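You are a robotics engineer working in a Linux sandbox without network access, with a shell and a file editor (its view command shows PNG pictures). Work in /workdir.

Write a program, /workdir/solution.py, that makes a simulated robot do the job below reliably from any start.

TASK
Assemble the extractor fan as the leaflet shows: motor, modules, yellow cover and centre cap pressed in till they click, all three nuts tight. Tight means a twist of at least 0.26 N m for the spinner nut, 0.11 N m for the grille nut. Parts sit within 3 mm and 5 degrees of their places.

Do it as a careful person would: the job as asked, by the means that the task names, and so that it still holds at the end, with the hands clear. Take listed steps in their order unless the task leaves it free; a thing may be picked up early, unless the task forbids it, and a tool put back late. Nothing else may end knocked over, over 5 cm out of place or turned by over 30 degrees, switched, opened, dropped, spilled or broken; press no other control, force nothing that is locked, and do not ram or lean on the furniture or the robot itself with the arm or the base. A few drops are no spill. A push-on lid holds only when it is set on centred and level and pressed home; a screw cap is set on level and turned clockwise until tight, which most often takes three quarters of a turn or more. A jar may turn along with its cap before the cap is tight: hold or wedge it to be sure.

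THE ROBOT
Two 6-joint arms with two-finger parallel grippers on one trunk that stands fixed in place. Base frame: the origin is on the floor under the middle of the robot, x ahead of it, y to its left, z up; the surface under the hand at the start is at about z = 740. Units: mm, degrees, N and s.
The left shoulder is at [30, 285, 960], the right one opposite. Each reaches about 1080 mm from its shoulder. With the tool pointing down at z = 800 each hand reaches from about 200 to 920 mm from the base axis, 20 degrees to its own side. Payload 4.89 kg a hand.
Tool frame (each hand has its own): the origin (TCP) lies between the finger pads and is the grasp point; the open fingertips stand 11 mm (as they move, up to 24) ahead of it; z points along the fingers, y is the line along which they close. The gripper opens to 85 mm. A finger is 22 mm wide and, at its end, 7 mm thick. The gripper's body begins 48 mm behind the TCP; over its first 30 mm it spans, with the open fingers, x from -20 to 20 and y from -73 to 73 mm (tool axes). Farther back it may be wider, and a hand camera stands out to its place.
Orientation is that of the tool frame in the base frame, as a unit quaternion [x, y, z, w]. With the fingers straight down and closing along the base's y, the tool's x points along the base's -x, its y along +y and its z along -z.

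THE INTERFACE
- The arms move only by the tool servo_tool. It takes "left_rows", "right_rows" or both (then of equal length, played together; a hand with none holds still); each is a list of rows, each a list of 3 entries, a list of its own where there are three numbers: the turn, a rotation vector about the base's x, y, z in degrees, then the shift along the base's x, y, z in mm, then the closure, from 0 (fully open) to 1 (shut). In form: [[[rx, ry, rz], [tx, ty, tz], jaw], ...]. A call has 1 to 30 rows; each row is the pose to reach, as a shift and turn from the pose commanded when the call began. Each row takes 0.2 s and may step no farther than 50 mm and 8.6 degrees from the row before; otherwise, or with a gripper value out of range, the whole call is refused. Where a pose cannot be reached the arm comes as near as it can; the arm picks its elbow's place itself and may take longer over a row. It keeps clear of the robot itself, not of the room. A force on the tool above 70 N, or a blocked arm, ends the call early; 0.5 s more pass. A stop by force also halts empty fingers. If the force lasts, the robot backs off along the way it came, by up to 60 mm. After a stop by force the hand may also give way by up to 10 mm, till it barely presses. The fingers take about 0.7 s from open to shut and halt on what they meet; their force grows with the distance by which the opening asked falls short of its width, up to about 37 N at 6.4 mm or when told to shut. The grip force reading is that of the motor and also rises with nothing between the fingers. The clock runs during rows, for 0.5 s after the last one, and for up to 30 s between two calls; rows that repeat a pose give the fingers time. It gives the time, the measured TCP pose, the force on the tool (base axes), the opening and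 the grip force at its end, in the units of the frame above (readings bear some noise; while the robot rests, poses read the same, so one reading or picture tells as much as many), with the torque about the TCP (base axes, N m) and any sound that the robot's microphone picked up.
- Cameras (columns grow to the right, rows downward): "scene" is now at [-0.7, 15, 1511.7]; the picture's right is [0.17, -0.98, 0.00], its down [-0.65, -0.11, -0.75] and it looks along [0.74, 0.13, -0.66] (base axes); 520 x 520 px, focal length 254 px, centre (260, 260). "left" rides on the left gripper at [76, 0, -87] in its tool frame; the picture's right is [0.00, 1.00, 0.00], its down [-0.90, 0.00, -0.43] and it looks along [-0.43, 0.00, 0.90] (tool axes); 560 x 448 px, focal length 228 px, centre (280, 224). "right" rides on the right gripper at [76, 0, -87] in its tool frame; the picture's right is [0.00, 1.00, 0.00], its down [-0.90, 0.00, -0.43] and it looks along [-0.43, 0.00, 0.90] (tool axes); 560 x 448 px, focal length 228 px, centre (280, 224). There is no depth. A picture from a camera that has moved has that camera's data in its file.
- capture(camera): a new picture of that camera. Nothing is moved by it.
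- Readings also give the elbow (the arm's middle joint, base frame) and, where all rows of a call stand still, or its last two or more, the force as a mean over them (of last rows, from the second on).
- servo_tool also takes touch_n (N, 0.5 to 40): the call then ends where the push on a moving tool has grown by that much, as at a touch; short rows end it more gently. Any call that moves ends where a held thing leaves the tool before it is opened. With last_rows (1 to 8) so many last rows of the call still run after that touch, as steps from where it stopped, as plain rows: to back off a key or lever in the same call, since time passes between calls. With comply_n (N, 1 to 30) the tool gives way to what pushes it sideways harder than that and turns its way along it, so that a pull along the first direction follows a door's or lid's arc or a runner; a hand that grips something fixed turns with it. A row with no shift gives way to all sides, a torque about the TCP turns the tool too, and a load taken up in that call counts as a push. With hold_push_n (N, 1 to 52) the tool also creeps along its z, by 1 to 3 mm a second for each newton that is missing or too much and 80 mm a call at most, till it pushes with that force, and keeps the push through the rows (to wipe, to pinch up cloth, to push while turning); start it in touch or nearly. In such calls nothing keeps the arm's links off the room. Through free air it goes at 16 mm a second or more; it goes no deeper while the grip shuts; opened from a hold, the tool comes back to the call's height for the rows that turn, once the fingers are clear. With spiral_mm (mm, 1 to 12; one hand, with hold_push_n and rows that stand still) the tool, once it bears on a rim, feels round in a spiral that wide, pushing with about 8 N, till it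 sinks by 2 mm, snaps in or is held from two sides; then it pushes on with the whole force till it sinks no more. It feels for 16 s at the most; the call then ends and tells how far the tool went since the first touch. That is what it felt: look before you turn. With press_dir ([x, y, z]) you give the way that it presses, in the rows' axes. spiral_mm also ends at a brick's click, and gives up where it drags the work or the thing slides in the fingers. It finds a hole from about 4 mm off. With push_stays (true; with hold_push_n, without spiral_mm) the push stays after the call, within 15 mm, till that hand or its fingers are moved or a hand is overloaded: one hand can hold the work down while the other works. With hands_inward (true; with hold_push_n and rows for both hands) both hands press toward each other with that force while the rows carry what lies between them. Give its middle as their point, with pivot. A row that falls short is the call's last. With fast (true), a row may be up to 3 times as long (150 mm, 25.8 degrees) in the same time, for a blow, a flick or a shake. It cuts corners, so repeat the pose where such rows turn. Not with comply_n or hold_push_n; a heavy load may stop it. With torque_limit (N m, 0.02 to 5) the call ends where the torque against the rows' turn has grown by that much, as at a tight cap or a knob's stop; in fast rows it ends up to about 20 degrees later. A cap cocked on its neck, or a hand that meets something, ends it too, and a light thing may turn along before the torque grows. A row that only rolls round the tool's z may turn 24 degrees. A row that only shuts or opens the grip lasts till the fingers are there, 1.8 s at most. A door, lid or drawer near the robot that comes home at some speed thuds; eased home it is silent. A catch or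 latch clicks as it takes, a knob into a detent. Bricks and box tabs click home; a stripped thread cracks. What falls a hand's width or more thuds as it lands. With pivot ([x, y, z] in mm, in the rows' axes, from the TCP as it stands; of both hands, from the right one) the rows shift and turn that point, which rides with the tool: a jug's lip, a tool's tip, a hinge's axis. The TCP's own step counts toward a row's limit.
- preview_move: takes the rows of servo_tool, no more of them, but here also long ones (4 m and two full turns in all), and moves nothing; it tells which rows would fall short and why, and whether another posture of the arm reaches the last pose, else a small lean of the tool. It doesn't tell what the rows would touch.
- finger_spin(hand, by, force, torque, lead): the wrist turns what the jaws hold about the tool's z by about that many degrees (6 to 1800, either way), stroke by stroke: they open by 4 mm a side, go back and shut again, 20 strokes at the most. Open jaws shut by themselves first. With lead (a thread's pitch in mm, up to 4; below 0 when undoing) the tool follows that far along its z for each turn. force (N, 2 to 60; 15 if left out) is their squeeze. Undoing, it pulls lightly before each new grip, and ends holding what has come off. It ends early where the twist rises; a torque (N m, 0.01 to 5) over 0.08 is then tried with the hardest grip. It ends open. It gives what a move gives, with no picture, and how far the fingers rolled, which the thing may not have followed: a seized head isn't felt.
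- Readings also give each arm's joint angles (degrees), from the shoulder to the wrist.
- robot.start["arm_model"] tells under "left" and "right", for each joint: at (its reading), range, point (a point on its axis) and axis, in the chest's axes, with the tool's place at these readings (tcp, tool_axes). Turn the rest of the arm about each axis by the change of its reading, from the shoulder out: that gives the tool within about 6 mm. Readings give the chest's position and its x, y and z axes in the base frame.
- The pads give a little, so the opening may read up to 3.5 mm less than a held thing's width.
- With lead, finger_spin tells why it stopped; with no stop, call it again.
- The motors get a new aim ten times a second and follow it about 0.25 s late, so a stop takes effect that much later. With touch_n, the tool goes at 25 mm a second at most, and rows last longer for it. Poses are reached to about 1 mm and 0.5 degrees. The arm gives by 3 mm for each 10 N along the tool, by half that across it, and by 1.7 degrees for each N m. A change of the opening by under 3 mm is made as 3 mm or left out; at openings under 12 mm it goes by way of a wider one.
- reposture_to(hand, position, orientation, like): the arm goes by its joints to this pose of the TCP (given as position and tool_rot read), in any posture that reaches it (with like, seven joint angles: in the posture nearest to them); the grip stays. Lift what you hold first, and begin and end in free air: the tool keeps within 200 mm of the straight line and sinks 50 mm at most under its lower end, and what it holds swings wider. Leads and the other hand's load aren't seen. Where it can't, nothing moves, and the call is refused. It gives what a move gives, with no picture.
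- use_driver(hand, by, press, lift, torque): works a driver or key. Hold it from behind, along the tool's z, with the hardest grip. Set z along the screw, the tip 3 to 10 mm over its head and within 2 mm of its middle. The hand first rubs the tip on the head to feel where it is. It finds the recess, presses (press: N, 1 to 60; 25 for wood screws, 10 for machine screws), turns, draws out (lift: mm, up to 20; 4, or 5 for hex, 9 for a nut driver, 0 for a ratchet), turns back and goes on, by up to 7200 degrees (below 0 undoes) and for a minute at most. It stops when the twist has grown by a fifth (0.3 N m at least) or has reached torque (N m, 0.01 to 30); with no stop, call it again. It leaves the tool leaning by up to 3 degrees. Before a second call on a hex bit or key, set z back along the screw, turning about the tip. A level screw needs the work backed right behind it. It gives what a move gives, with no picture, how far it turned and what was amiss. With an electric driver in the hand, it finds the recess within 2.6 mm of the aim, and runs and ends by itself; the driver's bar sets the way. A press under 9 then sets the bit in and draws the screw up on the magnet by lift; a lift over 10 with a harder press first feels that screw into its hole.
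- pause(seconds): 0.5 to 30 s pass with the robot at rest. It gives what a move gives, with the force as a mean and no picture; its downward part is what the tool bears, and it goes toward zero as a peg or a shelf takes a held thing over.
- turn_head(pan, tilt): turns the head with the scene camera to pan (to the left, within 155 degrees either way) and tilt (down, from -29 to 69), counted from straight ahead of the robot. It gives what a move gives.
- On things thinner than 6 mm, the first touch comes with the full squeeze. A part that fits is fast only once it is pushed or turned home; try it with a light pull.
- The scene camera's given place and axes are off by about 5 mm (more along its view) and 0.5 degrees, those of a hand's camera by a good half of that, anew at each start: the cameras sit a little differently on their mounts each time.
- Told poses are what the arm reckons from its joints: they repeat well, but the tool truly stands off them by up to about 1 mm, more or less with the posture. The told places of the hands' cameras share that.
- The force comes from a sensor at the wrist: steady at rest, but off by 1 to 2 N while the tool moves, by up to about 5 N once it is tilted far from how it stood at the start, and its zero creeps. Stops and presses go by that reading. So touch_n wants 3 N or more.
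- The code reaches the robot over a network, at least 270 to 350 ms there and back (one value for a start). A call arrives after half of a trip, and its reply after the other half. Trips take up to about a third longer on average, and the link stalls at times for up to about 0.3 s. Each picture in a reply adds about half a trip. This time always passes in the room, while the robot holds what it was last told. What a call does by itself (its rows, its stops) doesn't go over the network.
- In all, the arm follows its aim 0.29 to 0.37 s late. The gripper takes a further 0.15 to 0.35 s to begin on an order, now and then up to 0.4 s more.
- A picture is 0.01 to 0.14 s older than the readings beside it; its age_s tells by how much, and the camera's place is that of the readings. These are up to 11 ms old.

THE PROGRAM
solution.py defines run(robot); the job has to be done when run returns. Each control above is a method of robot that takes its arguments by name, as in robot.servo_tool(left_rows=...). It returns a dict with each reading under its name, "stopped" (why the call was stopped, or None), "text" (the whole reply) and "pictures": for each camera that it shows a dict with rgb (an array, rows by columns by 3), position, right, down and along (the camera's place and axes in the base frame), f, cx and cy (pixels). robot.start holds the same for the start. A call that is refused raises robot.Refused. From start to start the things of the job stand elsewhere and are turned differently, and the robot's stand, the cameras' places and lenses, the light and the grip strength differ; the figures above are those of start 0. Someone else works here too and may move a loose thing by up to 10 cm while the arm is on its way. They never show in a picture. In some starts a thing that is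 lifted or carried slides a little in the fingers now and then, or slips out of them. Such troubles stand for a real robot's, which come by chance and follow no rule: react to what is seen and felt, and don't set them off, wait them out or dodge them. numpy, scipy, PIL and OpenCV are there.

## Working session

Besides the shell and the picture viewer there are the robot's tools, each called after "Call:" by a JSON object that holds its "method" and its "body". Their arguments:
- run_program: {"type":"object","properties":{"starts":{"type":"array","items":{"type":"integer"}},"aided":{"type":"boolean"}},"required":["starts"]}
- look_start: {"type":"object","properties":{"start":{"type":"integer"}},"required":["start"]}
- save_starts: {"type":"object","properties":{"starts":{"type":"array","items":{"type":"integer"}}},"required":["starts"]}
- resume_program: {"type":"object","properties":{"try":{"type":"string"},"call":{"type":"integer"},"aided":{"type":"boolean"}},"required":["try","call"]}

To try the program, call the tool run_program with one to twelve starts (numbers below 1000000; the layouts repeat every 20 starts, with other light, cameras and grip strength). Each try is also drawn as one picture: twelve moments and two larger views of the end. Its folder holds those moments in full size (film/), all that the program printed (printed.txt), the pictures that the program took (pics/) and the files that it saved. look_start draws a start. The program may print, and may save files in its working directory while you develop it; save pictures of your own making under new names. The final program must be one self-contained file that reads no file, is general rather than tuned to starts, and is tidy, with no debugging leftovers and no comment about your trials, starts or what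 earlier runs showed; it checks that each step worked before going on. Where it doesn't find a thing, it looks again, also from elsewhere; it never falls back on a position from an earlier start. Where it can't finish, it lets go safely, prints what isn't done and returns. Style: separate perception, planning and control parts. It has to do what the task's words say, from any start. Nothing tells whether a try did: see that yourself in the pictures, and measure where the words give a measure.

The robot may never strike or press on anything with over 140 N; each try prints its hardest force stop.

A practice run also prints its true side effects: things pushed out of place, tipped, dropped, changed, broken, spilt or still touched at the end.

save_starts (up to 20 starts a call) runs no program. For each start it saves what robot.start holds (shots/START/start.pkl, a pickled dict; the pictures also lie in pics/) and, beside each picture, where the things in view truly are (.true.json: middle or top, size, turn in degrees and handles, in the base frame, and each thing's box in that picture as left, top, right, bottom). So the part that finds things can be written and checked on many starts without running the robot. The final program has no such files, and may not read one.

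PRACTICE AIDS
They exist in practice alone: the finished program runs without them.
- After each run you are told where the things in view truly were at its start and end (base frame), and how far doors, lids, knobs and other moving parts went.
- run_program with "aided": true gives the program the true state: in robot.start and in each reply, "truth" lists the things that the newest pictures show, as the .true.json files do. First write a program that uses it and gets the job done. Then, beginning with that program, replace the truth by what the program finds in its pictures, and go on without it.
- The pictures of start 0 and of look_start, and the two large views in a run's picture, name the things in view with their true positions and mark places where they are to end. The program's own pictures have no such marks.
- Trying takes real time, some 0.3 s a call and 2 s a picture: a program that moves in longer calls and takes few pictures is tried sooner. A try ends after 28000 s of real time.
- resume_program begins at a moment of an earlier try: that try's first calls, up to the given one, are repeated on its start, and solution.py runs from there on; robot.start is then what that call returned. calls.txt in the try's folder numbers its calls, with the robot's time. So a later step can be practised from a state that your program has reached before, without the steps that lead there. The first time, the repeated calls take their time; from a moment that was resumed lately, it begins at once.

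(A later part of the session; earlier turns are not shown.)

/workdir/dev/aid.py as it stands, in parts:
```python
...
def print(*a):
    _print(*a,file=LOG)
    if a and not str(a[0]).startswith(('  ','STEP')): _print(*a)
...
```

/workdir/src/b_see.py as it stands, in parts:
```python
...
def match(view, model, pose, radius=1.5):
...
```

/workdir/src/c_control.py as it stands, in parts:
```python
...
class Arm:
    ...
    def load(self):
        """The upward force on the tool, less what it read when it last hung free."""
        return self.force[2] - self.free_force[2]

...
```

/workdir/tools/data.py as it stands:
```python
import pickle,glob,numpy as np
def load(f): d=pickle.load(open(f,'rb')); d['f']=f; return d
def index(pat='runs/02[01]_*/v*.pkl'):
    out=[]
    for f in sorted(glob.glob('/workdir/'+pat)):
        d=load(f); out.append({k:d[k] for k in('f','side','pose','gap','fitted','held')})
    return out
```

Call:
{"method": "run_program", "body": {"starts": [35,39,56,51,40,23,25,38,48,44,47,52], "aided": true}}

```text
start 35: the program ran to its end; ended at 734 s after 247 calls; force stops 0; side effects: none; picture: runs/022_start35/film.png
truly, at the start (base frame, mm): fan housing middle [723.0, -13.0, 802.0], turned 35.0 degrees; fan impeller middle [872.0, -288.0, 760.0], turned -88.0 degrees; motor capacitor middle [755.0, -424.0, 760.0], turned -88.0 degrees; insect screen middle [710.0, 270.0, 753.0], turned -90.0 degrees; front grille middle [875.0, 270.0, 778.0], turned -90.0 degrees; fan motor middle [890.0, -444.0, 782.0], turned -88.0 degrees; spinner nut middle [816.0, -457.0, 750.0], turned -88.0 degrees; timer module middle [759.0, -273.0, 756.0], turned -88.0 degrees; humidity sensor middle [750.0, -339.0, 756.0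], turned -88.0 degrees; terminal cover middle [685.0, -291.0, 752.0], turned -88.0 degrees; grille nut middle [688.0, -381.0, 750.0], turned -88.0 degrees; grille nut middle [691.0, -456.0, 750.0], turned -88.0 degrees; centre cap middle [835.0, -382.0, 750.0], turned -130.0 degrees; module tray middle [792.0, -362.0, 745.0], turned -88.0 degrees
truly, at the end (base frame, mm): fan housing middle [722.0, -13.0, 802.0], turned 30.0 degrees; fan impeller middle [722.0, -11.0, 816.0], turned -89.0 degrees; insect screen middle [723.0, -13.0, 835.0], turned -75.0 degrees; front grille middle [722.0, -13.0, 836.0], turned -150.0 degrees; spinner nut middle [722.0, -13.0, 839.0], turned -109.0 degrees; timer module middle [706.0, -99.0, 818.0], turned -149.0 degrees; humidity sensor middle [808.0, -37.0, 818.0], turned -59.0 degrees; grille nut middle [785.0, 24.0, 857.0], turned -86.0 degrees; grille nut middle [659.0, -50.0, 857.0], turned 111.0 degrees; centre cap middle [722.0, -13.0, 870.0], turned -115.0 degrees; module tray middle [792.0, -362.0, 745.0], turned -88.0 degrees
The fan is assembled.
END t 733.5 cpu 103

start 39: the program ran to its end; ended at 794 s after 274 calls; force stops 0; side effects: none; picture: runs/022_start39/film.png
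truly, at the start (base frame, mm): fan housing middle [784.0, 69.0, 802.0], turned 117.0 degrees; fan impeller middle [877.0, -169.0, 760.0], turned -90.0 degrees; motor capacitor middle [755.0, -300.0, 760.0], turned -90.0 degrees; insect screen middle [710.0, 370.0, 753.0], turned -90.0 degrees; front grille middle [875.0, 370.0, 778.0], turned -90.0 degrees; fan motor middle [890.0, -325.0, 782.0], turned -90.0 degrees; spinner nut middle [815.0, -335.0, 750.0], turned -90.0 degrees; timer module middle [765.0, -150.0, 756.0], turned -90.0 degrees; humidity sensor middle [753.0, -215.0, 756.0], turned -90.0 degrees; terminal cover middle [690.0, -165.0, 752.0], turned -90.0 degrees; grille nut middle [690.0, -255.0, 750.0], turned -90.0 degrees; grille nut middle [690.0, -330.0, 750.0], turned -90.0 degrees; centre cap middle [815.0, -260.0, 750.0], turned -90.0 degrees; green parts tray middle [815.0, 370.0, 745.0], turned -90.0 degrees; module tray middle [795.0, -240.0, 745.0], turned -90.0 degrees
truly, at the end (base frame, mm): fan housing middle [784.0, 71.0, 802.0], turned 117.0 degrees; fan impeller middle [784.0, 72.0, 816.0], turned -75.0 degrees; insect screen middle [785.0, 71.0, 835.0], turned -108.0 degrees; front grille middle [784.0, 71.0, 836.0], turned -63.0 degrees; fan motor middle [784.0, 71.0, 804.0], turned -75.0 degrees; spinner nut middle [784.0, 71.0, 839.0], turned -90.0 degrees; timer module middle [869.0, 49.0, 818.0], turned -63.0 degrees; humidity sensor middle [814.0, 155.0, 818.0], turned 25.0 degrees; grille nut middle [751.0, 136.0, 857.0], turned -3.0 degrees; grille nut middle [817.0, 6.0, 857.0], turned -179.0 degrees; centre cap middle [784.0, 71.0, 870.0], turned -64.0 degrees
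The fan is assembled.
END t 794.1 cpu 112

start 56: the program ran to its end; ended at 760 s after 260 calls; force stops 0; side effects: none; picture: runs/022_start56/film.png
truly, at the start (base frame, mm): fan housing middle [776.0, -7.0, 802.0], turned -170.0 degrees; fan impeller middle [883.0, -237.0, 760.0], turned -93.0 degrees; motor capacitor middle [754.0, -362.0, 760.0], turned -93.0 degrees; insect screen middle [738.0, 370.0, 753.0], turned -96.0 degrees; front grille middle [902.0, 353.0, 778.0], turned -96.0 degrees; fan motor middle [888.0, -394.0, 782.0], turned -93.0 degrees; spinner nut middle [812.0, -400.0, 750.0], turned -93.0 degrees; timer module middle [772.0, -213.0, 756.0], turned -93.0 degrees; humidity sensor middle [757.0, -277.0, 756.0], turned -93.0 degrees; terminal cover middle [697.0, -224.0, 752.0], turned -93.0 degrees; grille nut middle [692.0, -314.0, 750.0], turned -93.0 degrees; grille nut middle [688.0, -389.0, 750.0], turned -93.0 degrees; centre cap middle [816.0, -325.0, 750.0], turned -93.0 degrees; module tray middle [797.0, -304.0, 745.0], turned -93.0 degrees
truly, at the end (base frame, mm): fan housing middle [775.0, -6.0, 802.0], turned -171.0 degrees; fan impeller middle [775.0, -5.0, 816.0], turned -84.0 degrees; insect screen middle [776.0, -7.0, 835.0], turned -146.0 degrees; front grille middle [775.0, -6.0, 836.0], turned 9.0 degrees; fan motor middle [775.0, -6.0, 804.0], turned -86.0 degrees; spinner nut middle [775.0, -6.0, 839.0], turned -103.0 degrees; timer module middle [822.0, 68.0, 818.0], turned 9.0 degrees; humidity sensor middle [704.0, 47.0, 818.0], turned 99.0 degrees; grille nut middle [703.0, -18.0, 857.0], turned 58.0 degrees; grille nut middle [847.0, 6.0, 857.0], turned -109.0 degrees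; centre cap middle [775.0, -6.0, 870.0], turned -69.0 degrees
The fan is assembled.
END t 759.8 cpu 107

start 51: the program ran to its end; ended at 915 s after 327 calls; force stops 0; side effects: none; picture: runs/022_start51/film.png
truly, at the start (base frame, mm): fan housing middle [774.0, 136.0, 802.0], turned 94.0 degrees; fan impeller middle [872.0, -146.0, 760.0], turned -89.0 degrees; motor capacitor middle [753.0, -280.0, 760.0], turned -89.0 degrees; insect screen middle [710.0, 439.0, 753.0], turned -90.0 degrees; front grille middle [875.0, 440.0, 778.0], turned -90.0 degrees; fan motor middle [889.0, -302.0, 782.0], turned -89.0 degrees; spinner nut middle [814.0, -313.0, 750.0], turned -89.0 degrees; timer module middle [760.0, -130.0, 756.0], turned -89.0 degrees; humidity sensor middle [749.0, -195.0, 756.0], turned -89.0 degrees; terminal cover middle [685.0, -146.0, 752.0], turned -89.0 degrees; grille nut middle [687.0, -236.0, 750.0], turned -89.0 degrees; grille nut middle [689.0, -311.0, 750.0], turned -89.0 degrees; centre cap middle [812.0, -238.0, 750.0], turned -89.0 degrees; module tray middle [792.0, -219.0, 745.0], turned -89.0 degrees
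truly, at the end (base frame, mm): fan housing middle [775.0, 136.0, 802.0], turned 94.0 degrees; fan impeller middle [776.0, 137.0, 816.0], turned -115.0 degrees; insect screen middle [775.0, 136.0, 835.0], turned -56.0 degrees; front grille middle [775.0, 136.0, 836.0], turned -86.0 degrees; fan motor middle [775.0, 136.0, 804.0], turned -109.0 degrees; grille nut middle [770.0, 209.0, 857.0], turned -21.0 degrees; grille nut middle [780.0, 63.0, 857.0], turned 158.0 degrees; centre cap middle [775.0, 136.0, 870.0], turned -101.0 degrees
The fan is assembled.
END t 914.9 cpu 112

start 40: the program ran to its end; ended at 755 s after 266 calls; force stops 0; side effects: none; picture: runs/022_start40/film.png
truly, at the start (base frame, mm): fan housing middle [581.0, 124.0, 802.0], turned -38.0 degrees; fan impeller middle [727.0, -121.0, 760.0], turned -87.0 degrees; motor capacitor middle [611.0, -257.0, 760.0], turned -87.0 degrees; insect screen middle [556.0, 453.0, 753.0], turned -88.0 degrees; front grille middle [721.0, 458.0, 778.0], turned -88.0 degrees; fan motor middle [747.0, -276.0, 782.0], turned -87.0 degrees; spinner nut middle [672.0, -290.0, 750.0], turned -87.0 degrees; timer module middle [614.0, -107.0, 756.0], turned -87.0 degrees; humidity sensor middle [601.0, -216.0, 756.0], turned 77.0 degrees; terminal cover middle [540.0, -125.0, 752.0], turned -87.0 degrees; grille nut middle [544.0, -215.0, 750.0], turned -87.0 degrees; grille nut middle [547.0, -290.0, 750.0], turned -87.0 degrees; centre cap middle [669.0, -215.0, 750.0], turned -87.0 degrees; module tray middle [648.0, -196.0, 745.0], turned -87.0 degrees; yellow t-shirt middle [933.0, -306.0, 776.0], its own corners (two of the hem, then the upper outer ends) [[854.0, -310.0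, 745.0], [926.0, -302.0, 745.0], [982.0, -404.0, 745.0], [878.0, -229.0, 745.0]], the middle of its top edge [1017.0, -329.0, 749.0], 21% lying open; small washing tub middle [930.0, -315.0, 785.0], turned -90.0 degrees
truly, at the end (base frame, mm): fan housing middle [582.0, 123.0, 802.0], turned -38.0 degrees; fan impeller middle [583.0, 124.0, 816.0], turned -126.0 degrees; insect screen middle [582.0, 123.0, 835.0], turned -111.0 degrees; front grille middle [582.0, 123.0, 836.0], turned 142.0 degrees; spinner nut middle [582.0, 123.0, 839.0], turned -158.0 degrees; timer module middle [495.0, 107.0, 818.0], turned 142.0 degrees; humidity sensor middle [591.0, 35.0, 818.0], turned -38.0 degrees; centre cap middle [582.0, 123.0, 870.0], turned -51.0 degrees; green parts tray middle [661.0, 456.0, 745.0], turned -88.0 degrees; module tray middle [648.0, -196.0, 745.0], turned -87.0 degrees
The fan is assembled.
END t 754.7 cpu 112

start 23: the program ran to its end; ended at 752 s after 251 calls; force stops 0; side effects: none; picture: runs/022_start23/film.png
truly, at the start (base frame, mm): fan housing middle [580.0, 49.0, 802.0], turned -24.0 degrees; fan impeller middle [713.0, -233.0, 760.0], turned -92.0 degrees; motor capacitor middle [586.0, -360.0, 760.0], turned -92.0 degrees; insect screen middle [560.0, 320.0, 753.0], turned -90.0 degrees; front grille middle [725.0, 320.0, 778.0], turned -90.0 degrees; fan motor middle [720.0, -390.0, 782.0], turned -92.0 degrees; spinner nut middle [645.0, -397.0, 750.0], turned -92.0 degrees; timer module middle [601.0, -211.0, 756.0], turned -92.0 degrees; humidity sensor middle [606.0, -269.0, 756.0], turned -79.0 degrees; terminal cover middle [526.0, -223.0, 752.0], turned -92.0 degrees; grille nut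 middle [523.0, -313.0, 750.0], turned -92.0 degrees; grille nut middle [520.0, -388.0, 750.0], turned -92.0 degrees; centre cap middle [647.0, -322.0, 750.0], turned -92.0 degrees; green parts tray middle [665.0, 320.0, 745.0], turned -90.0 degrees; module tray middle [628.0, -302.0, 745.0], turned -92.0 degrees
truly, at the end (base frame, mm): fan housing middle [581.0, 50.0, 802.0], turned -24.0 degrees; fan impeller middle [580.0, 52.0, 816.0], turned -70.0 degrees; insect screen middle [581.0, 50.0, 835.0], turned -114.0 degrees; front grille middle [582.0, 51.0, 836.0], turned 156.0 degrees; fan motor middle [581.0, 50.0, 804.0], turned -73.0 degrees; spinner nut middle [581.0, 50.0, 839.0], turned -100.0 degrees; timer module middle [502.0, 14.0, 818.0], turned 156.0 degrees; humidity sensor middle [612.0, -33.0, 818.0], turned -114.0 degrees; grille nut middle [648.0, 21.0, 857.0], turned -140.0 degrees; grille nut middle [515.0, 80.0, 857.0], turned 35.0 degrees; centre cap middle [582.0, 51.0, 870.0], turned -41.0 degrees; module tray middle [628.0, -302.0, 745.0], turned -92.0 degrees; green parts tray middle [665.0, 320.0, 745.0], turned -90.0 degrees
The fan is assembled.
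END t 751.4 cpu 106

start 25: the program ran to its end; ended at 750 s after 261 calls; force stops 0; side effects: none; picture: runs/022_start25/film.png
truly, at the start (base frame, mm): fan housing middle [711.0, 104.0, 802.0], turned -90.0 degrees; fan impeller middle [835.0, -189.0, 760.0], turned -90.0 degrees; motor capacitor middle [713.0, -321.0, 760.0], turned -90.0 degrees; insect screen middle [660.0, 370.0, 753.0], turned -90.0 degrees; front grille middle [825.0, 370.0, 778.0], turned -90.0 degrees; fan motor middle [848.0, -346.0, 782.0], turned -90.0 degrees; spinner nut middle [773.0, -356.0, 750.0], turned -90.0 degrees; timer module middle [723.0, -171.0, 756.0], turned -90.0 degrees; humidity sensor middle [705.0, -227.0, 756.0], turned -72.0 degrees; terminal cover middle [648.0, -186.0, 752.0], turned -90.0 degrees; grille nut middle [648.0, -276.0, 750.0], turned -90.0 degrees; grille nut middle [648.0, -351.0, 750.0], turned -90.0 degrees; centre cap middle [773.0, -281.0, 750.0], turned -90.0 degrees; module tray middle [753.0, -261.0, 745.0], turned -90.0 degrees
truly, at the end (base frame, mm): fan housing middle [711.0, 105.0, 802.0], turned -96.0 degrees; fan impeller middle [711.0, 106.0, 816.0], turned -79.0 degrees; motor capacitor middle [768.0, 37.0, 822.0], turned -127.0 degrees; insect screen middle [712.0, 105.0, 835.0], turned -109.0 degrees; front grille middle [711.0, 105.0, 836.0], turned 84.0 degrees; spinner nut middle [711.0, 105.0, 839.0], turned -99.0 degrees; humidity sensor middle [641.0, 50.0, 818.0], turned 174.0 degrees; grille nut middle [704.0, 32.0, 857.0], turned 147.0 degrees; centre cap middle [711.0, 104.0, 872.0], turned -66.0 degrees; green parts tray middle [765.0, 370.0, 745.0], turned -90.0 degrees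; module tray middle [753.0, -261.0, 745.0], turned -90.0 degrees
Trying the motor again: the motor slipped out of the fingers.
The fan is assembled.
END t 749.8 cpu 117

start 38: the program ran to its end; ended at 708 s after 243 calls; force stops 0; side effects: none; picture: runs/022_start38/film.png
truly, at the start (base frame, mm): fan housing middle [675.0, 55.0, 802.0], turned 75.0 degrees; fan impeller middle [774.0, -190.0, 760.0], turned -87.0 degrees; motor capacitor middle [659.0, -328.0, 760.0], turned -87.0 degrees; insect screen middle [655.0, 425.0, 753.0], turned -98.0 degrees; front grille middle [818.0, 401.0, 778.0], turned -98.0 degrees; fan motor middle [795.0, -346.0, 782.0], turned -87.0 degrees; spinner nut middle [720.0, -360.0, 750.0], turned -87.0 degrees; timer module middle [661.0, -177.0, 756.0], turned -87.0 degrees; humidity sensor middle [672.0, -229.0, 756.0], turned 77.0 degrees; terminal cover middle [587.0, -196.0, 752.0], turned -87.0 degrees; grille nut middle [591.0, -286.0, 750.0], turned -87.0 degrees; grille nut middle [595.0, -361.0, 750.0], turned -87.0 degrees; centre cap middle [716.0, -285.0, 750.0], turned -87.0 degrees; module tray middle [695.0, -266.0, 745.0], turned -87.0 degrees
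truly, at the end (base frame, mm): fan housing middle [675.0, 52.0, 802.0], turned 73.0 degrees; fan impeller middle [674.0, 53.0, 816.0], turned -71.0 degrees; insect screen middle [675.0, 52.0, 835.0], turned -115.0 degrees; front grille middle [675.0, 52.0, 836.0], turned -107.0 degrees; spinner nut middle [675.0, 52.0, 839.0], turned -90.0 degrees; timer module middle [721.0, -22.0, 818.0], turned -107.0 degrees; humidity sensor middle [754.0, 93.0, 818.0], turned 73.0 degrees; grille nut middle [696.0, 122.0, 857.0], turned -43.0 degrees; grille nut middle [653.0, -17.0, 857.0], turned 137.0 degrees; centre cap middle [675.0, 52.0, 870.0], turned -59.0 degrees; module tray middle [695.0, -266.0, 745.0], turned -87.0 degrees; green parts tray middle [759.0, 409.0, 745.0], turned -98.0 degrees
The fan is assembled.
END t 707.4 cpu 100

start 48: the program ran to its end; ended at 748 s after 247 calls; force stops 0; side effects: none; picture: runs/022_start48/film.png
truly, at the start (base frame, mm): fan housing middle [518.0, 44.0, 802.0], turned -154.0 degrees; fan impeller middle [677.0, -218.0, 760.0], turned -90.0 degrees; motor capacitor middle [555.0, -350.0, 760.0], turned -90.0 degrees; insect screen middle [510.0, 320.0, 753.0], turned -90.0 degrees; front grille middle [675.0, 320.0, 778.0], turned -90.0 degrees; fan motor middle [690.0, -375.0, 782.0], turned -90.0 degrees; spinner nut middle [615.0, -385.0, 750.0], turned -90.0 degrees; timer module middle [565.0, -200.0, 756.0], turned -90.0 degrees; humidity sensor middle [553.0, -265.0, 756.0], turned -90.0 degrees; terminal cover middle [490.0, -215.0, 752.0], turned -90.0 degrees; grille nut middle [490.0, -305.0, 750.0], turned -90.0 degrees; grille nut middle [490.0, -380.0, 750.0], turned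 -90.0 degrees; centre cap middle [641.0, -311.0, 750.0], turned 46.0 degrees; module tray middle [595.0, -290.0, 745.0], turned -90.0 degrees; green parts tray middle [615.0, 320.0, 745.0], turned -90.0 degrees; fan leaflet middle [879.0, -28.0, 873.0], turned -93.0 degrees
truly, at the end (base frame, mm): fan housing middle [518.0, 44.0, 802.0], turned -154.0 degrees; fan impeller middle [517.0, 45.0, 816.0], turned -76.0 degrees; insect screen middle [517.0, 43.0, 835.0], turned -123.0 degrees; front grille middle [518.0, 43.0, 836.0], turned 26.0 degrees; spinner nut middle [518.0, 44.0, 839.0], turned -90.0 degrees; timer module middle [540.0, 129.0, 818.0], turned 26.0 degrees; humidity sensor middle [434.0, 74.0, 818.0], turned 117.0 degrees; grille nut middle [452.0, 12.0, 857.0], turned 75.0 degrees; grille nut middle [583.0, 76.0, 857.0], turned -88.0 degrees; centre cap middle [518.0, 43.0, 870.0], turned 72.0 degrees; green parts tray middle [615.0, 320.0, 745.0], turned -90.0 degrees; module tray middle [595.0, -290.0, 745.0], turned -90.0 degrees
The fan is assembled.
END t 747.8 cpu 105

start 44: the program ran to its end; ended at 776 s after 261 calls; force stops 0; side effects: none; picture: runs/022_start44/film.png
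truly, at the start (base frame, mm): fan housing middle [622.0, 154.0, 802.0], turned 168.0 degrees; fan impeller middle [775.0, -119.0, 760.0], turned -96.0 degrees; motor capacitor middle [640.0, -236.0, 760.0], turned -96.0 degrees; insect screen middle [607.0, 429.0, 753.0], turned -90.0 degrees; front grille middle [772.0, 428.0, 778.0], turned -90.0 degrees; fan motor middle [772.0, -276.0, 782.0], turned -96.0 degrees; spinner nut middle [696.0, -278.0, 750.0], turned -96.0 degrees; timer module middle [666.0, -88.0, 756.0], turned -96.0 degrees; humidity sensor middle [650.0, -181.0, 756.0], turned -140.0 degrees; terminal cover middle [590.0, -95.0, 752.0], turned -96.0 degrees; grille nut middle [580.0, -185.0, 750.0], turned -96.0 degrees; grille nut middle [572.0, -259.0, 750.0], turned -96.0 degrees; centre cap middle [704.0, -203.0, 750.0], turned -96.0 degrees; module tray middle [686.0, -181.0, 745.0], turned -96.0 degrees; green parts tray middle [712.0, 429.0, 745.0], turned -90.0 degrees; yellow t-shirt middle [983.0, -306.0, 776.0], its own corners (two of the hem, then the upper outer ends) [[904.0, -310.0, 745.0], [976.0, -302.0, 745.0], [1032.0, -404.0, 745.0], [928.0, -229.0, 745.0]], the middle of its top edge [1067.0, -329.0, 749.0], 21% lying open
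truly, at the end (base frame, mm): fan housing middle [626.0, 155.0, 802.0], turned 163.0 degrees; fan impeller middle [626.0, 156.0, 816.0], turned -126.0 degrees; insect screen middle [627.0, 155.0, 835.0], turned -153.0 degrees; front grille middle [626.0, 155.0, 836.0], turned -17.0 degrees; spinner nut middle [626.0, 155.0, 839.0], turned -102.0 degrees; timer module middle [701.0, 201.0, 818.0], turned -16.0 degrees; humidity sensor middle [586.0, 235.0, 818.0], turned -17.0 degrees; grille nut middle [556.0, 177.0, 857.0], turned 38.0 degrees; grille nut middle [696.0, 134.0, 857.0], turned -139.0 degrees; centre cap middle [626.0, 155.0, 870.0], turned -68.0 degrees; green parts tray middle [712.0, 429.0, 745.0], turned -90.0 degrees; module tray middle [686.0, -181.0, 745.0], turned -96.0 degrees
The fan is assembled.
END t 776.2 cpu 105

start 47: the program ran to its end; ended at 731 s after 255 calls; force stops 0; side effects: none; picture: runs/022_start47/film.png
truly, at the start (base frame, mm): fan housing middle [643.0, -47.0, 802.0], turned 14.0 degrees; fan impeller middle [729.0, -290.0, 760.0], turned -92.0 degrees; motor capacitor middle [602.0, -417.0, 760.0], turned -92.0 degrees; insect screen middle [560.0, 270.0, 753.0], turned -90.0 degrees; front grille middle [725.0, 270.0, 778.0], turned -90.0 degrees; fan motor middle [736.0, -447.0, 782.0], turned -92.0 degrees; spinner nut middle [661.0, -454.0, 750.0], turned -92.0 degrees; timer module middle [618.0, -268.0, 756.0], turned -92.0 degrees; humidity sensor middle [598.0, -316.0, 756.0], turned 36.0 degrees; terminal cover middle [542.0, -280.0, 752.0], turned -92.0 degrees; grille nut middle [539.0, -370.0, 750.0], turned -92.0 degrees; grille nut middle [536.0, -445.0, 750.0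], turned -92.0 degrees; centre cap middle [664.0, -379.0, 750.0], turned -92.0 degrees; module tray middle [645.0, -359.0, 745.0], turned -92.0 degrees; green parts tray middle [665.0, 270.0, 745.0], turned -90.0 degrees
truly, at the end (base frame, mm): fan housing middle [646.0, -47.0, 802.0], turned 12.0 degrees; fan impeller middle [646.0, -46.0, 816.0], turned -94.0 degrees; insect screen middle [646.0, -48.0, 835.0], turned -122.0 degrees; front grille middle [646.0, -47.0, 836.0], turned -168.0 degrees; spinner nut middle [646.0, -47.0, 839.0], turned -113.0 degrees; timer module middle [603.0, -124.0, 818.0], turned -167.0 degrees; humidity sensor middle [720.0, -96.0, 818.0], turned 13.0 degrees; grille nut middle [717.0, -31.0, 857.0], turned -104.0 degrees; grille nut middle [574.0, -62.0, 857.0], turned 59.0 degrees; centre cap middle [646.0, -47.0, 870.0], turned -63.0 degrees; module tray middle [629.0, -360.0, 745.0], turned -91.0 degrees; green parts tray middle [665.0, 270.0, 745.0], turned -90.0 degrees
The fan is assembled.
END t 731.0 cpu 114

start 52: the program ran to its end; ended at 726 s after 249 calls; force stops 0; side effects: none; picture: runs/022_start52/film.png
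truly, at the start (base frame, mm): fan housing middle [541.0, 37.0, 802.0], turned -52.0 degrees; fan impeller middle [664.0, -229.0, 760.0], turned -94.0 degrees; motor capacitor middle [534.0, -353.0, 760.0], turned -94.0 degrees; insect screen middle [508.0, 344.0, 753.0], turned -89.0 degrees; front grille middle [673.0, 346.0, 778.0], turned -89.0 degrees; fan motor middle [667.0, -386.0, 782.0], turned -94.0 degrees; spinner nut middle [592.0, -391.0, 750.0], turned -94.0 degrees; timer module middle [554.0, -203.0, 756.0], turned -94.0 degrees; humidity sensor middle [567.0, -255.0, 756.0], turned 33.0 degrees; terminal cover middle [478.0, -214.0, 752.0], turned -94.0 degrees; grille nut middle [472.0, -303.0, 750.0], turned -94.0 degrees; grille nut middle [467.0, -378.0, 750.0], turned -94.0 degrees; centre cap middle [597.0, -316.0, 750.0], turned -94.0 degrees; module tray middle [578.0, -295.0, 745.0], turned -94.0 degrees; yellow t-shirt middle [883.0, -406.0, 776.0], its own corners (two of the hem, then the upper outer ends) [[804.0, -410.0, 745.0], [876.0, -402.0, 745.0], [932.0, -504.0, 745.0], [828.0, -329.0, 745.0]], the middle of its top edge [967.0, -429.0, 749.0], 21% lying open; small washing tub middle [880.0, -415.0, 785.0], turned -90.0 degrees
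truly, at the end (base frame, mm): fan housing middle [542.0, 36.0, 802.0], turned -52.0 degrees; fan impeller middle [541.0, 38.0, 816.0], turned -67.0 degrees; insect screen middle [541.0, 36.0, 835.0], turned -67.0 degrees; front grille middle [542.0, 36.0, 836.0], turned 128.0 degrees; spinner nut middle [542.0, 36.0, 839.0], turned -83.0 degrees; timer module middle [454.0, 42.0, 818.0], turned 128.0 degrees; humidity sensor middle [529.0, -52.0, 818.0], turned -52.0 degrees; grille nut middle [586.0, -21.0, 857.0], turned -170.0 degrees; grille nut middle [497.0, 94.0, 857.0], turned 4.0 degrees; centre cap middle [542.0, 36.0, 870.0], turned -56.0 degrees; module tray middle [578.0, -295.0, 745.0], turned -94.0 degrees; green parts tray middle [613.0, 346.0, 745.0], turned -89.0 degrees
The fan is assembled.
END t 725.9 cpu 102
```

```bash
cd /workdir && awk '/STEP centre cap/,0' runs/022_start25/log.txt | cut -c1-260; echo; grep -n "slipped" -B8 -A14 runs/022_start25/log.txt | cut -c1-240
```

```text
STEP centre cap t=714.1 call 246
  #247 t=720.2 r n=26 p=[773.0, -281.1, 800.4] y=0 F=[-0.3, 0.0, -0.3] Tz=0.02 g=58.5/0   |  cap[773, -281, 744, -90, 0] sing[711, 105, 740, -96, 0]
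  #248 look right centre cap
  EYES part 0.3s ([773.6, -281.2, 744.0, -0.2], 'err', [0.6, -0.2, 0.0, 0.0], 0.84)
  #249 t=723.6 r n=8 p=[773.5, -280.9, 768.2] y=0 F=[-0.3, 0.2, -0.4] Tz=0.03 g=58.5/0 {'touch_n': 5.0}  |  cap[773, -281, 744, -90, 0] sing[711, 105, 740, -96, 0]
  #250 t=725.9 r n=1 p=[773.5, -280.9, 768.4] y=0 F=[-0.3, 0.2, 0.2] Tz=0.02 g=42.0/39   |  cap[773, -281, 744, -90, 0] sing[711, 105, 740, -96, 0]
  #251 look right centre cap
  EYES hold 0.6s ('axis', 0, 'hold', [0.1, 0.0, -24.4, -0.2], 'seen-hold', [-0.1, -0.0, 0.0, 0.0], 'true-hold', [-0.6, -0.1, 0.0, 0.0])
  #252 t=730.7 r n=14 p=[710.6, 105.2, 908.5] y=24 F=[-0.1, -0.1, -0.5] Tz=0.01 g=41.7/39   |  cap[710, 105, 886, -65, 0] sing[711, 105, 740, -96, 0]
  #253 look right centre cap
  EYES hold 0.6s ('axis', 2, 'hold', [0.1, 0.0, -24.4, -0.2], 'seen-hold', [-0.0, 0.0, 1.8, 0.0], 'true-hold', [0.2, -0.3, 1.9, 0.0])
  EYES housing 0.4s ([710.9, 104.2, 740.0, -95.8], 'err', [-0.1, -0.8, 0.2], 0.79)
  #254 t=735.2 r n=10 p=[710.9, 104.2, 887.7] y=24 F=[-0.3, -0.1, 0.8] Tz=0.02 g=41.7/40 {'touch_n': 4.0} ['stopped in row 10 (right hand): the force on the tool change..far along as the tool got'] |  cap[711, 104, 865, -66, 0] sing[711, 105, 740, -96, 0]
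  #255 t=737.1 r n=3 p=[710.9, 104.2, 887.7] y=24 F=[-0.2, 0.0, -0.2] Tz=0.02 g=51.7/0  ['heard: snap'] |  cap[711, 104, 865, -66, 0] sing[711, 105, 740, -96, 0]
  #256 t=738.3 r n=1 p=[710.8, 104.3, 910.6] y=24 F=[0.1, 0.0, -0.9] Tz=0.01 g=51.7/0   |  cap[711, 104, 865, -66, 0] sing[711, 105, 740, -96, 0]
  #257 t=740.2 r n=1 p=[710.7, 104.3, 910.9] y=24 F=[-0.1, 0.1, -1.1] Tz=0.0 g=0.0/32   |  cap[711, 104, 865, -66, 0] sing[711, 105, 740, -96, 0]
  #258 t=742.5 r n=6 p=[711.1, 104.4, 901.7] y=24 F=[-0.6, 0.1, 0.7] Tz=0.01 g=0.0/30 {'touch_n': 3.0} ['stopped in row 6 (right hand): the force on the tool changed..far along as the tool got'] |  cap[711, 104, 865, -66, 0] sing[711, 105, 740, -96, 0]
  #259 t=744.6 r n=6 p=[711.0, 104.3, 901.4] y=24 F=[-4.5, -3.2, 28.5] Tz=0.02 g=0.0/30 {'hold_push_n': 28.0}  |  cap[711, 104, 865, -66, 0] sing[711, 105, 740, -96, 0]
  #260 t=745.7 r n=1 p=[711.0, 104.1, 924.9] y=24 F=[-0.3, 0.4, -0.5] Tz=0.01 g=0.0/32   |  cap[711, 104, 865, -66, 0] sing[711, 105, 740, -96, 0]
The fan is assembled.
  #261 t=749.8 r n=15 p=[429.4, -429.6, 990.6] y=0 F=[-0.2, 0.2, -0.9] Tz=0.01 g=85.2/0   |  cap[711, 104, 865, -66, 0] sing[711, 105, 740, -96, 0]
END t 749.8 cpu 117

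18-  #14 t=58.4 r n=7 p=[848.7, -345.4, 869.0] y=0 F=[-0.2, 0.2, 0.5] Tz=0.02 g=21.6/0   | otor[848, -346, 744, -90, 0] sing[711, 104, 740, -90, 0]
19-  #15 look right motor
20-  EYES part 2.2s ([848.5, -345.5, 744.0, 1.5], 'err', [0.5, 0.5, 0.0, 0.0], 0.68)
21-  #16 t=64.7 r n=14 p=[848.6, -345.6, 805.1] y=0 F=[0.2, -0.5, 0.4] Tz=0.01 g=21.6/0 {'touch_n': 5.0}  | otor[848, -346, 744, -90, 0] sing[711, 104, 740, -90, 0]
22-  #17 t=66.4 r n=1 p=[848.7, -345.8, 804.8] y=0 F=[0.2, -0.5, 0.6] Tz=0.01 g=6.0/39   | otor[848, -346, 744, -90, 0] sing[711, 104, 740, -90, 0]
23-  #18 look right motor
24-  EYES hold 0.7s ('axis', 0, 'hold', [-0.2, 0.0, -60.8, 1.5], 'seen-hold', [0.6, 0.0, 0.0, 0.0], 'true-hold', [-0.5, -0.2, 0.0, 0.0])
25-  #19 t=69.5 r n=15 p=[837.6, -312.4, 948.7] y=2 F=[0.3, -0.4, 0.1] Tz=0.0 g=0.0/32  ['stopped in row 5 (right hand): the held thing left the tool;..e is now the measured one'] | otor[848, -345, 744, -90, 0] sing[711, 104, 740, -90, 0]
26:Trying the motor again: the motor slipped out of the fingers.
27-  #20 t=71.2 r n=4 p=[781.0, -225.8, 974.5] y=-0 F=[0.1, -0.4, -0.6] Tz=0.01 g=85.2/0   | otor[848, -345, 744, -90, 0] sing[711, 104, 740, -90, 0]
28-  #21 look right motor
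29-  EYES survey 6.7s [('eller', 835, -191, 744, 0, 0.94), ('e cap', 773, -281, 744, 0, 0.81), ('e cap', 858, -356, 744, 0, 0.66), ('r nut', 772, -356, 744, 3, 0.92), ('motor', 848, -346, 744, 2, 0.73), ('cover', 648, -186, 744, 90, 0.69), 
30-  #22 t=80.7 r n=7 p=[848.6, -345.9, 869.1] y=0 F=[0.2, 0.4, 0.4] Tz=0.0 g=22.4/0   | otor[848, -345, 744, -90, 0] sing[711, 104, 740, -90, 0]
31-  #23 look right motor
32-  EYES part 1.7s ([848.8, -346.1, 744.0, -1.6], 'err', [0.8, -1.1, 0.0, 0.0], 0.66)
33-  #24 t=86.5 r n=14 p=[848.6, -345.5, 805.2] y=0 F=[-0.1, 0.0, 0.4] Tz=0.03 g=22.4/0 {'touch_n': 5.0}  | otor[848, -345, 744, -90, 0] sing[711, 104, 740, -90, 0]
34-  #25 t=88.3 r n=1 p=[848.6, -345.5, 805.3] y=0 F=[0.2, 0.2, 0.3] Tz=0.02 g=6.0/38   | otor[848, -345, 744, -90, 0] sing[711, 104, 740, -90, 0]
35-  #26 look right motor
36-  EYES hold 0.7s ('axis', 0, 'hold', [0.2, 0.0, -61.3, -1.6], 'seen-hold', [0.4, -0.0, 0.0, 0.0], 'true-hold', [-0.8, 0.5, 0.0, 0.0])
37-  #27 t=94.3 r n=15 p=[711.7, 103.2, 949.5] y=32 F=[0.3, -0.3, -1.3] Tz=0.0 g=6.0/38   | otor[712, 103, 889, -58, 0] sing[711, 104, 740, -90, 0]
38-  #28 look right motor
39-  EYES hold 0.5s ('axis', 2, 'hold', [0.2, 0.0, -61.3, -1.6], 'seen-hold', [-0.0, 0.0, 0.8, 0.0], 'true-hold', [-0.0, -0.3, 0.8, 0.0])
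40-  EYES housing 0.5s ([711.0, 103.8, 740.0, -89.9], 'err', [0.0, -0.2, 0.1], 0.77)
```

```bash
cd /workdir && cat > tmp/t18.py <<'EOF'
from pv import *
last=None
for f in sorted(glob.glob(f'runs/{sys.argv[1]}/v*.pkl')):
    d=load(f); T=[t for t in d['truth'] if t['name']==sys.argv[2]]
    if T and (T[0]['centre'],T[0]['yaw'])!=last: last=T[0]['centre'],T[0]['yaw']; print(f,d['fitted'],last)
EOF
./py tmp/t18.py 022_start47 'module tray'
```

```text
runs/022_start47/v005.pkl 0 ([645.0, -359.0, 745.0], -92.0)
runs/022_start47/v124.pkl 6 ([629.0, -360.0, 745.0], -91.0)
```

```bash
cd /workdir && awk '/STEP capacitor/,/STEP insect/' runs/022_start47/log.txt | tail -n +18 | cut -c1-230 | head -24; ./py tmp/t18.py 022_start47 'terminal cover' | head -4;  ./py tmp/t18.py 022_start47 'grille nut' | head -3
```

```text
  #117 t=326.5 r n=3 p=[691.6, 29.2, 843.4] y=52 F=[-0.1, -0.1, 0.6] Tz=0.01 g=31.6/0   | itor[691, 29, 806, -40, 0] sing[644, -47, 740, 12, 0]
  #118 t=327.7 r n=1 p=[691.7, 29.0, 873.0] y=52 F=[1.0, 0.0, -0.5] Tz=-0.02 g=31.6/0   | itor[691, 29, 806, -40, 0] sing[644, -47, 740, 12, 0]
  #119 t=329.3 r n=1 p=[691.8, 29.1, 873.1] y=52 F=[0.9, 0.2, -0.4] Tz=-0.02 g=0.0/31   | itor[691, 29, 806, -40, 0] sing[644, -47, 740, 12, 0]
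  #120 t=332.1 r n=7 p=[691.3, 28.9, 861.9] y=52 F=[0.5, 0.0, 1.0] Tz=0.01 g=0.0/28 {'touch_n': 3.0} ['stopped in row 7 (right hand): the force on the tool changed..far along as the tool got'] | itor[691, 29, 806, -40, 0] sing[644
  #121 t=334.3 r n=6 p=[691.6, 29.1, 861.7] y=52 F=[-5.4, -3.1, 25.4] Tz=0.0 g=0.0/28 {'hold_push_n': 25.0}  | itor[692, 29, 806, -40, 0] sing[644, -47, 740, 12, 0]
  #122 t=335.7 r n=2 p=[691.9, 29.3, 919.4] y=52 F=[0.9, -0.3, -0.3] Tz=-0.01 g=0.0/30   | itor[692, 29, 806, -40, 0] sing[644, -47, 740, 12, 0]
STEP terminal cover t=335.7 call 122
  #123 t=339.5 r n=14 p=[800.5, -367.9, 807.5] y=90 F=[0.4, 0.3, -0.4] Tz=0.0 g=40.5/0   | over[532, -282, 744, -91, 0] sing[644, -47, 740, 12, 0]
  #124 look right terminal cover
  EYES part 0.7s None
  #125 t=344.5 r n=14 p=[714.5, -377.3, 974.8] y=0 F=[0.3, -0.2, 0.3] Tz=0.0 g=85.3/0   | over[532, -282, 744, -91, 0] sing[644, -47, 740, 12, 0]
  #126 look right terminal cover
  EYES survey 2.8s [('e cap', 654, -380, 744, 0, 0.96)]
  #127 t=349.8 r n=5 p=[605.3, -377.3, 975.1] y=30 F=[0.8, 0.2, 0.0] Tz=0.0 g=85.3/0   | over[532, -282, 744, -91, 0] sing[644, -47, 740, 12, 0]
  #128 look right terminal cover
  EYES survey 3.7s [('e cap', 655, -380, 744, 1, 0.74), ('cover', 533, -282, 744, 89, 0.78), ('e nut', 530, -372, 744, 0, 0.79), ('e nut', 528, -447, 744, 0, 0.7)]
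  #129 t=357.1 r n=11 p=[533.1, -282.0, 808.1] y=89 F=[0.1, 0.0, 0.6] Tz=0.01 g=36.4/0   | over[532, -282, 744, -91, 0] sing[644, -47, 740, 12, 0]
  #130 look right terminal cover
  EYES part 1.4s ([532.8, -281.5, 744.0, 88.9], 'err', [0.8, 0.5, 0.0, -0.1], 0.92)
  #131 t=361.6 r n=8 p=[533.2, -282.1, 774.0] y=89 F=[0.6, -0.3, 0.2] Tz=0.0 g=36.4/0 {'touch_n': 5.0}  | over[532, -282, 744, -91, 0] sing[644, -47, 740, 12, 0]
  #132 t=363.1 r n=1 p=[533.1, -282.1, 774.1] y=89 F=[0.8, -0.4, 0.5] Tz=0.0 g=20.7/37   | over[533, -282, 744, -91, 0] sing[644, -47, 740, 12, 0]
  #133 look right terminal cover
  EYES hold 0.4s ('axis', 0, 'hold', [0.5, 0.0, -30.1, 0.0], 'seen-hold', [-0.5, -0.0, 0.0, 0.2], 'true-hold', [-0.5, 0.1, 0.0, 0.0])
  #134 t=367.8 r n=14 p=[584.9, 11.8, 917.8] y=13 F=[0.5, -0.1, -0.4] Tz=0.0 g=20.7/38   | over[585, 12, 887, -167, 0] sing[644, -47, 740, 12, 0]
runs/022_start47/v003.pkl 0 ([542.0, -280.0, 752.0], -92.0)
runs/022_start47/v124.pkl 6 ([532.0, -282.0, 752.0], -91.0)
runs/022_start47/v133.pkl 6 ([533.0, -282.0, 753.0], -91.0)
runs/022_start47/v135.pkl 6 ([585.0, 12.0, 896.0], -167.0)
runs/022_start47/v003.pkl 0 ([539.0, -370.0, 750.0], -92.0)
runs/022_start47/v124.pkl 6 ([529.0, -372.0, 750.0], -91.0)
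runs/022_start47/v187.pkl 9 ([529.0, -372.0, 751.0], -91.0)
```

```bash
cd /workdir && cat > tools/stat.py <<'EOF'
import sys,re,glob,ast,numpy as np,collections
np.set_printoptions(suppress=True,precision=2,linewidth=170)
S=collections.defaultdict(list)
for f in sorted(glob.glob(f'/workdir/runs/{sys.argv[1]}*/log.txt')):
    step=None; run=f.split('/')[-2]; n=0; looks=collections.Counter(); ev=[]
    for l in open(f):
        m=re.match(r'  #(\d+)',l)
        if m: n=int(m.group(1))
        if l.startswith('STEP'): step=l[5:].split(' t=')[0]
        if 'spiral' in l: ev.append(f'spiral {step}#{n}')
        if "'hold_push_n': 7" in l: ev.append(f'push7 {step}#{n}')
        if l.startswith(('Trying','Stopped')): ev.append(f'#{n} '+l.strip())
        m=re.match(r'  EYES (\w+) [\d.]+s (.*)',l)
        if not m: continue
        try: r=ast.literal_eval(m.group(2))
        except Exception: continue
        k=m.group(1)
        if r is None or (k=='hold' and r[5] is None): ev.append(f'{k} None {step}#{n}'); continue
        if k=='survey': looks['survey']+=1
        if k=='hold' and r[7]:
            if r[1]==0: S['x',step].append((r[5][0],r[5][3]))
            else:
                S['z',step].append((r[5][2]-r[7][2],r[5][3]))
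                if abs(r[5][2])>1.5: ev.append(f'slide {step}#{n} seen {r[5][2]} true {r[7][:3]}')
        if k=='part' and r[2]: S['part',step].append((*r[2],r[3]))
        if k=='housing' and r[2]: S['housing',step].append((*r[2],r[3]))
    print(run,looks['survey'],'; '.join(ev))
if len(sys.argv)>2:
  for k in sorted(S,key=str):
    a=np.array(S[k]); print(k,len(a),'mean',a.mean(0),'std',a.std(0),'min',a.min(0),'max',a.max(0))
EOF
python3 tools/stat.py 022 1
```

```text
022_start23 2 
022_start25 3 #19 Trying the motor again: the motor slipped out of the fingers.; slide humidity sensor#87 seen 1.9 true [0.4, 0.4, 0.1]; slide humidity sensor#91 seen -1.9 true [0.1, 0.4, -2.3]; slide grille nut#195 seen 1.7 true [-0.1, 0.2, 2.1]; slide centre cap#253 seen 1.8 true [0.2, -0.3, 1.9]
022_start35 2 slide spinner nut#45 seen 2.2 true [-0.8, 0.8, 2.7]; slide humidity sensor#79 seen 1.8 true [0.5, 0.3, 0.1]; slide humidity sensor#81 seen -1.8 true [0.5, -0.0, -2.1]; slide grille nut#179 seen 2.0 true [0.1, 0.8, 1.8]
022_start38 2 slide terminal cover#127 seen -2.2 true [1.0, 0.7, -2.7]; slide grille nut#205 seen 2.5 true [0.9, 0.6, 2.7]
022_start39 3 slide motor#20 seen 1.6 true [-0.3, 1.0, -0.4]
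022_start40 3 housing None None#3; slide humidity sensor#95 seen -2.2 true [1.2, -0.0, -1.3]; push7 insect screen#170; part None grille#176
022_start44 2 push7 motor#25; push7 capacitor#128; push7 capacitor#135; spiral capacitor#137
022_start47 5 push7 humidity sensor#84; part None terminal cover#124; slide centre cap#247 seen 3.8 true [-1.0, -0.2, 4.3]
022_start48 2 slide spinner nut#45 seen 4.1 true [-0.3, 0.2, 4.8]; push7 timer#98
022_start51 2 slide impeller#64 seen -5.8 true [1.6, 2.0, -8.5]; push7 impeller#70; push7 impeller#79; slide spinner nut#101 seen 1.8 true [0.4, -0.2, 1.0]; slide humidity sensor#144 seen -2.8 true [0.2, -0.4, -3.1]; slide humidity sensor#146 seen 1.8 true [0.3, -0.6, -0.5]; push7 humidity sensor#149; slide capacitor#179 seen -2.1 true [-0.2, -0.2, -2.7]; slide grille nut#279 seen 2.0 true [0.4, 0.0, 1.2]
022_start52 2 slide motor#20 seen 2.2 true [-1.3, 0.4, 4.3]; slide humidity sensor#79 seen 1.7 true [0.4, -0.3, 0.4]; push7 humidity sensor#84
022_start56 2 
('housing', 'capacitor') 25 mean [ 0.1  -0.04  0.06  0.67] std [0.63 0.58 0.29 0.06] min [-1.1  -1.6  -0.5   0.55] max [1.3  0.8  0.6  0.81]
('housing', 'centre cap') 12 mean [ 0.04  0.   -0.12  0.83] std [0.74 0.48 0.33 0.04] min [-1.1  -1.   -0.9   0.71] max [1.6  0.6  0.3  0.87]
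('housing', 'grille nut') 24 mean [ 0.17 -0.02 -0.04  0.69] std [0.78 0.51 0.38 0.05] min [-1.1  -1.2  -1.    0.57] max [2.1  1.1  0.5  0.76]
('housing', 'grille') 13 mean [-0.27 -0.08  0.17  0.67] std [0.41 0.66 0.34 0.04] min [-1.3  -0.8  -0.3   0.59] max [0.6  1.3  0.7  0.73]
('housing', 'humidity sensor') 26 mean [-0.07 -0.1   0.16  0.66] std [0.76 0.46 0.24 0.07] min [-1.7  -0.8  -0.4   0.51] max [1.5  0.9  0.6  0.76]
('housing', 'impeller') 25 mean [-0.04 -0.18  0.04  0.72] std [0.49 0.66 0.22 0.05] min [-0.8  -1.4  -0.4   0.59] max [1.2  1.   0.4  0.82]
('housing', 'insect screen') 24 mean [-0.26 -0.1   0.16  0.72] std [0.47 0.57 0.32 0.04] min [-1.3  -0.9  -0.3   0.62] max [0.7  1.2  0.6  0.78]
('housing', 'motor') 24 mean [ 0.13  0.02 -0.01  0.71] std [0.65 0.46 0.22 0.05] min [-1.1  -0.8  -0.4   0.58] max [1.4  1.1  0.4  0.81]
('housing', 'spinner nut') 24 mean [ 0.07 -0.16 -0.    0.71] std [0.58 0.53 0.25 0.05] min [-1.   -1.1  -0.6   0.64] max [1.2  0.7  0.5  0.81]
('housing', 'terminal cover') 24 mean [ 0.07 -0.13  0.08  0.6 ] std [0.73 0.65 0.33 0.07] min [-1.4 -1.3 -0.5  0.5] max [1.2  1.3  0.8  0.75]
('housing', 'timer') 24 mean [-0.15 -0.13  0.11  0.67] std [0.7  0.57 0.27 0.06] min [-1.5  -0.9  -0.3   0.57] max [1.7  1.2  0.6  0.77]
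('housing', None) 12 mean [0.22 0.46 0.01 0.52] std [2.86 1.86 0.24 0.14] min [-3.7  -2.3  -0.4   0.25] max [4.3  4.   0.5  0.75]
('part', 'capacitor') 12 mean [ 0.2  -0.07  0.    0.    0.81] std [0.63 0.64 0.   0.   0.04] min [-0.8  -1.1   0.    0.    0.76] max [1.2  1.3  0.   0.   0.88]
('part', 'centre cap') 13 mean [ 0.27 -0.05  0.    0.    0.82] std [0.61 0.58 0.   0.   0.06] min [-0.7  -1.    0.    0.    0.67] max [1.4  1.   0.   0.   0.88]
('part', 'grille nut') 25 mean [ 0.04 -0.1   0.    0.    0.78] std [0.45 0.56 0.   0.   0.07] min [-0.7  -1.1   0.    0.    0.63] max [0.8  1.   0.   0.   0.88]
('part', 'grille') 12 mean [-0.08 -0.13  0.   -0.05  0.78] std [0.33 0.49 0.   0.23 0.02] min [-0.6  -0.7   0.   -0.4   0.74] max [0.6  0.9  0.   0.2  0.81]
('part', 'humidity sensor') 15 mean [0.17 0.02 0.   0.04 0.73] std [0.49 0.5  0.   0.75 0.07] min [-0.7  -0.8   0.   -1.8   0.62] max [0.8  1.1  0.   1.6  0.88]
('part', 'impeller') 13 mean [ 0.07 -1.58  0.    0.    0.8 ] std [0.57 0.56 0.   0.   0.07] min [-0.9  -2.5   0.    0.    0.67] max [ 0.8  -0.6   0.    0.    0.89]
('part', 'insect screen') 12 mean [-0.47 -0.22  0.    0.    0.6 ] std [0.42 0.34 0.   0.   0.03] min [-1.2  -0.8   0.    0.    0.54] max [0.5  0.5  0.   0.   0.65]
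('part', 'motor') 14 mean [ 0.4  -0.05 -0.29  0.    0.61] std [0.51 0.74 1.03 0.   0.08] min [-0.3  -1.1  -4.    0.    0.47] max [1.6  1.3  0.   0.   0.76]
('part', 'spinner nut') 13 mean [ 0.12 -0.22  0.    0.    0.81] std [0.48 0.74 0.   0.   0.04] min [-1.   -1.8   0.    0.    0.73] max [0.9  1.1  0.   0.   0.86]
('part', 'terminal cover') 13 mean [-0.11 -0.08  0.   -0.04  0.9 ] std [0.45 0.64 0.   0.29 0.05] min [-1.1  -0.9   0.   -0.6   0.81] max [0.8  1.1  0.   0.6  0.96]
('part', 'timer') 14 mean [-0.03 -0.08  0.    0.2   0.74] std [0.59 0.62 0.   0.62 0.08] min [-1.2  -0.6   0.   -0.6   0.57] max [0.9  1.7  0.   1.4  0.86]
('x', 'capacitor') 12 mean [0.12 0.  ] std [0.35 0.  ] min [-0.7  0. ] max [0.7 0. ]
('x', 'centre cap') 13 mean [-0.22  0.  ] std [0.29 0.  ] min [-1.  0.] max [0.1 0. ]
('x', 'grille nut') 25 mean [0.04 0.  ] std [0.29 0.  ] min [-0.5  0. ] max [0.8 0. ]
('x', 'grille') 12 mean [0.07 0.03] std [0.29 0.08] min [-0.5 -0.1] max [0.4 0.2]
('x', 'humidity sensor') 14 mean [0.29 0.17] std [0.51 0.37] min [-0.5 -0.3] max [1.3 1.2]
('x', 'impeller') 13 mean [0.06 0.  ] std [0.25 0.  ] min [-0.3  0. ] max [0.5 0. ]
('x', 'insect screen') 12 mean [0.11 0.  ] std [0.27 0.  ] min [-0.4  0. ] max [0.7 0. ]
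('x', 'motor') 14 mean [0.36 0.  ] std [0.33 0.  ] min [-0.4  0. ] max [1.1 0. ]
('x', 'spinner nut') 13 mean [0.13 0.  ] std [0.32 0.  ] min [-0.3  0. ] max [0.8 0. ]
('x', 'terminal cover') 12 mean [-0.02  0.2 ] std [0.23 0.4 ] min [-0.5 -0.6] max [0.3 0.9]
('x', 'timer') 14 mean [0.14 0.03] std [0.36 0.52] min [-0.6 -1.2] max [0.8 1. ]
('z', 'capacitor') 27 mean [-0.07  0.  ] std [0.61 0.  ] min [-1.3  0. ] max [1.3 0. ]
('z', 'centre cap') 12 mean [-0.5  0. ] std [0.37 0.  ] min [-1.3  0. ] max [0. 0.]
('z', 'grille nut') 24 mean [0.17 0.  ] std [0.41 0.  ] min [-0.5  0. ] max [1.3 0. ]
('z', 'grille') 12 mean [ 0.47 -0.02] std [0.59 0.24] min [-0.3 -0.5] max [1.3 0.3]
('z', 'humidity sensor') 26 mean [0.75 0.  ] std [0.9 0.8] min [-0.9 -1.9] max [2.3 2.2]
('z', 'impeller') 26 mean [0.57 0.  ] std [0.86 0.  ] min [-0.6  0. ] max [2.7 0. ]
('z', 'insect screen') 24 mean [0.44 0.  ] std [0.36 0.  ] min [-0.3  0. ] max [1.1 0. ]
('z', 'motor') 24 mean [0.61 0.  ] std [1.06 0.  ] min [-2.1  0. ] max [2.4 0. ]
('z', 'spinner nut') 24 mean [0.05 0.  ] std [0.53 0.  ] min [-1.1  0. ] max [1.1 0. ]
('z', 'terminal cover') 24 mean [-0.15  0.22] std [0.51 0.42] min [-1.1 -1. ] max [0.7 1. ]
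('z', 'timer') 24 mean [0.19 0.28] std [0.53 0.72] min [-0.8 -1.9] max [1.4 1. ]
```

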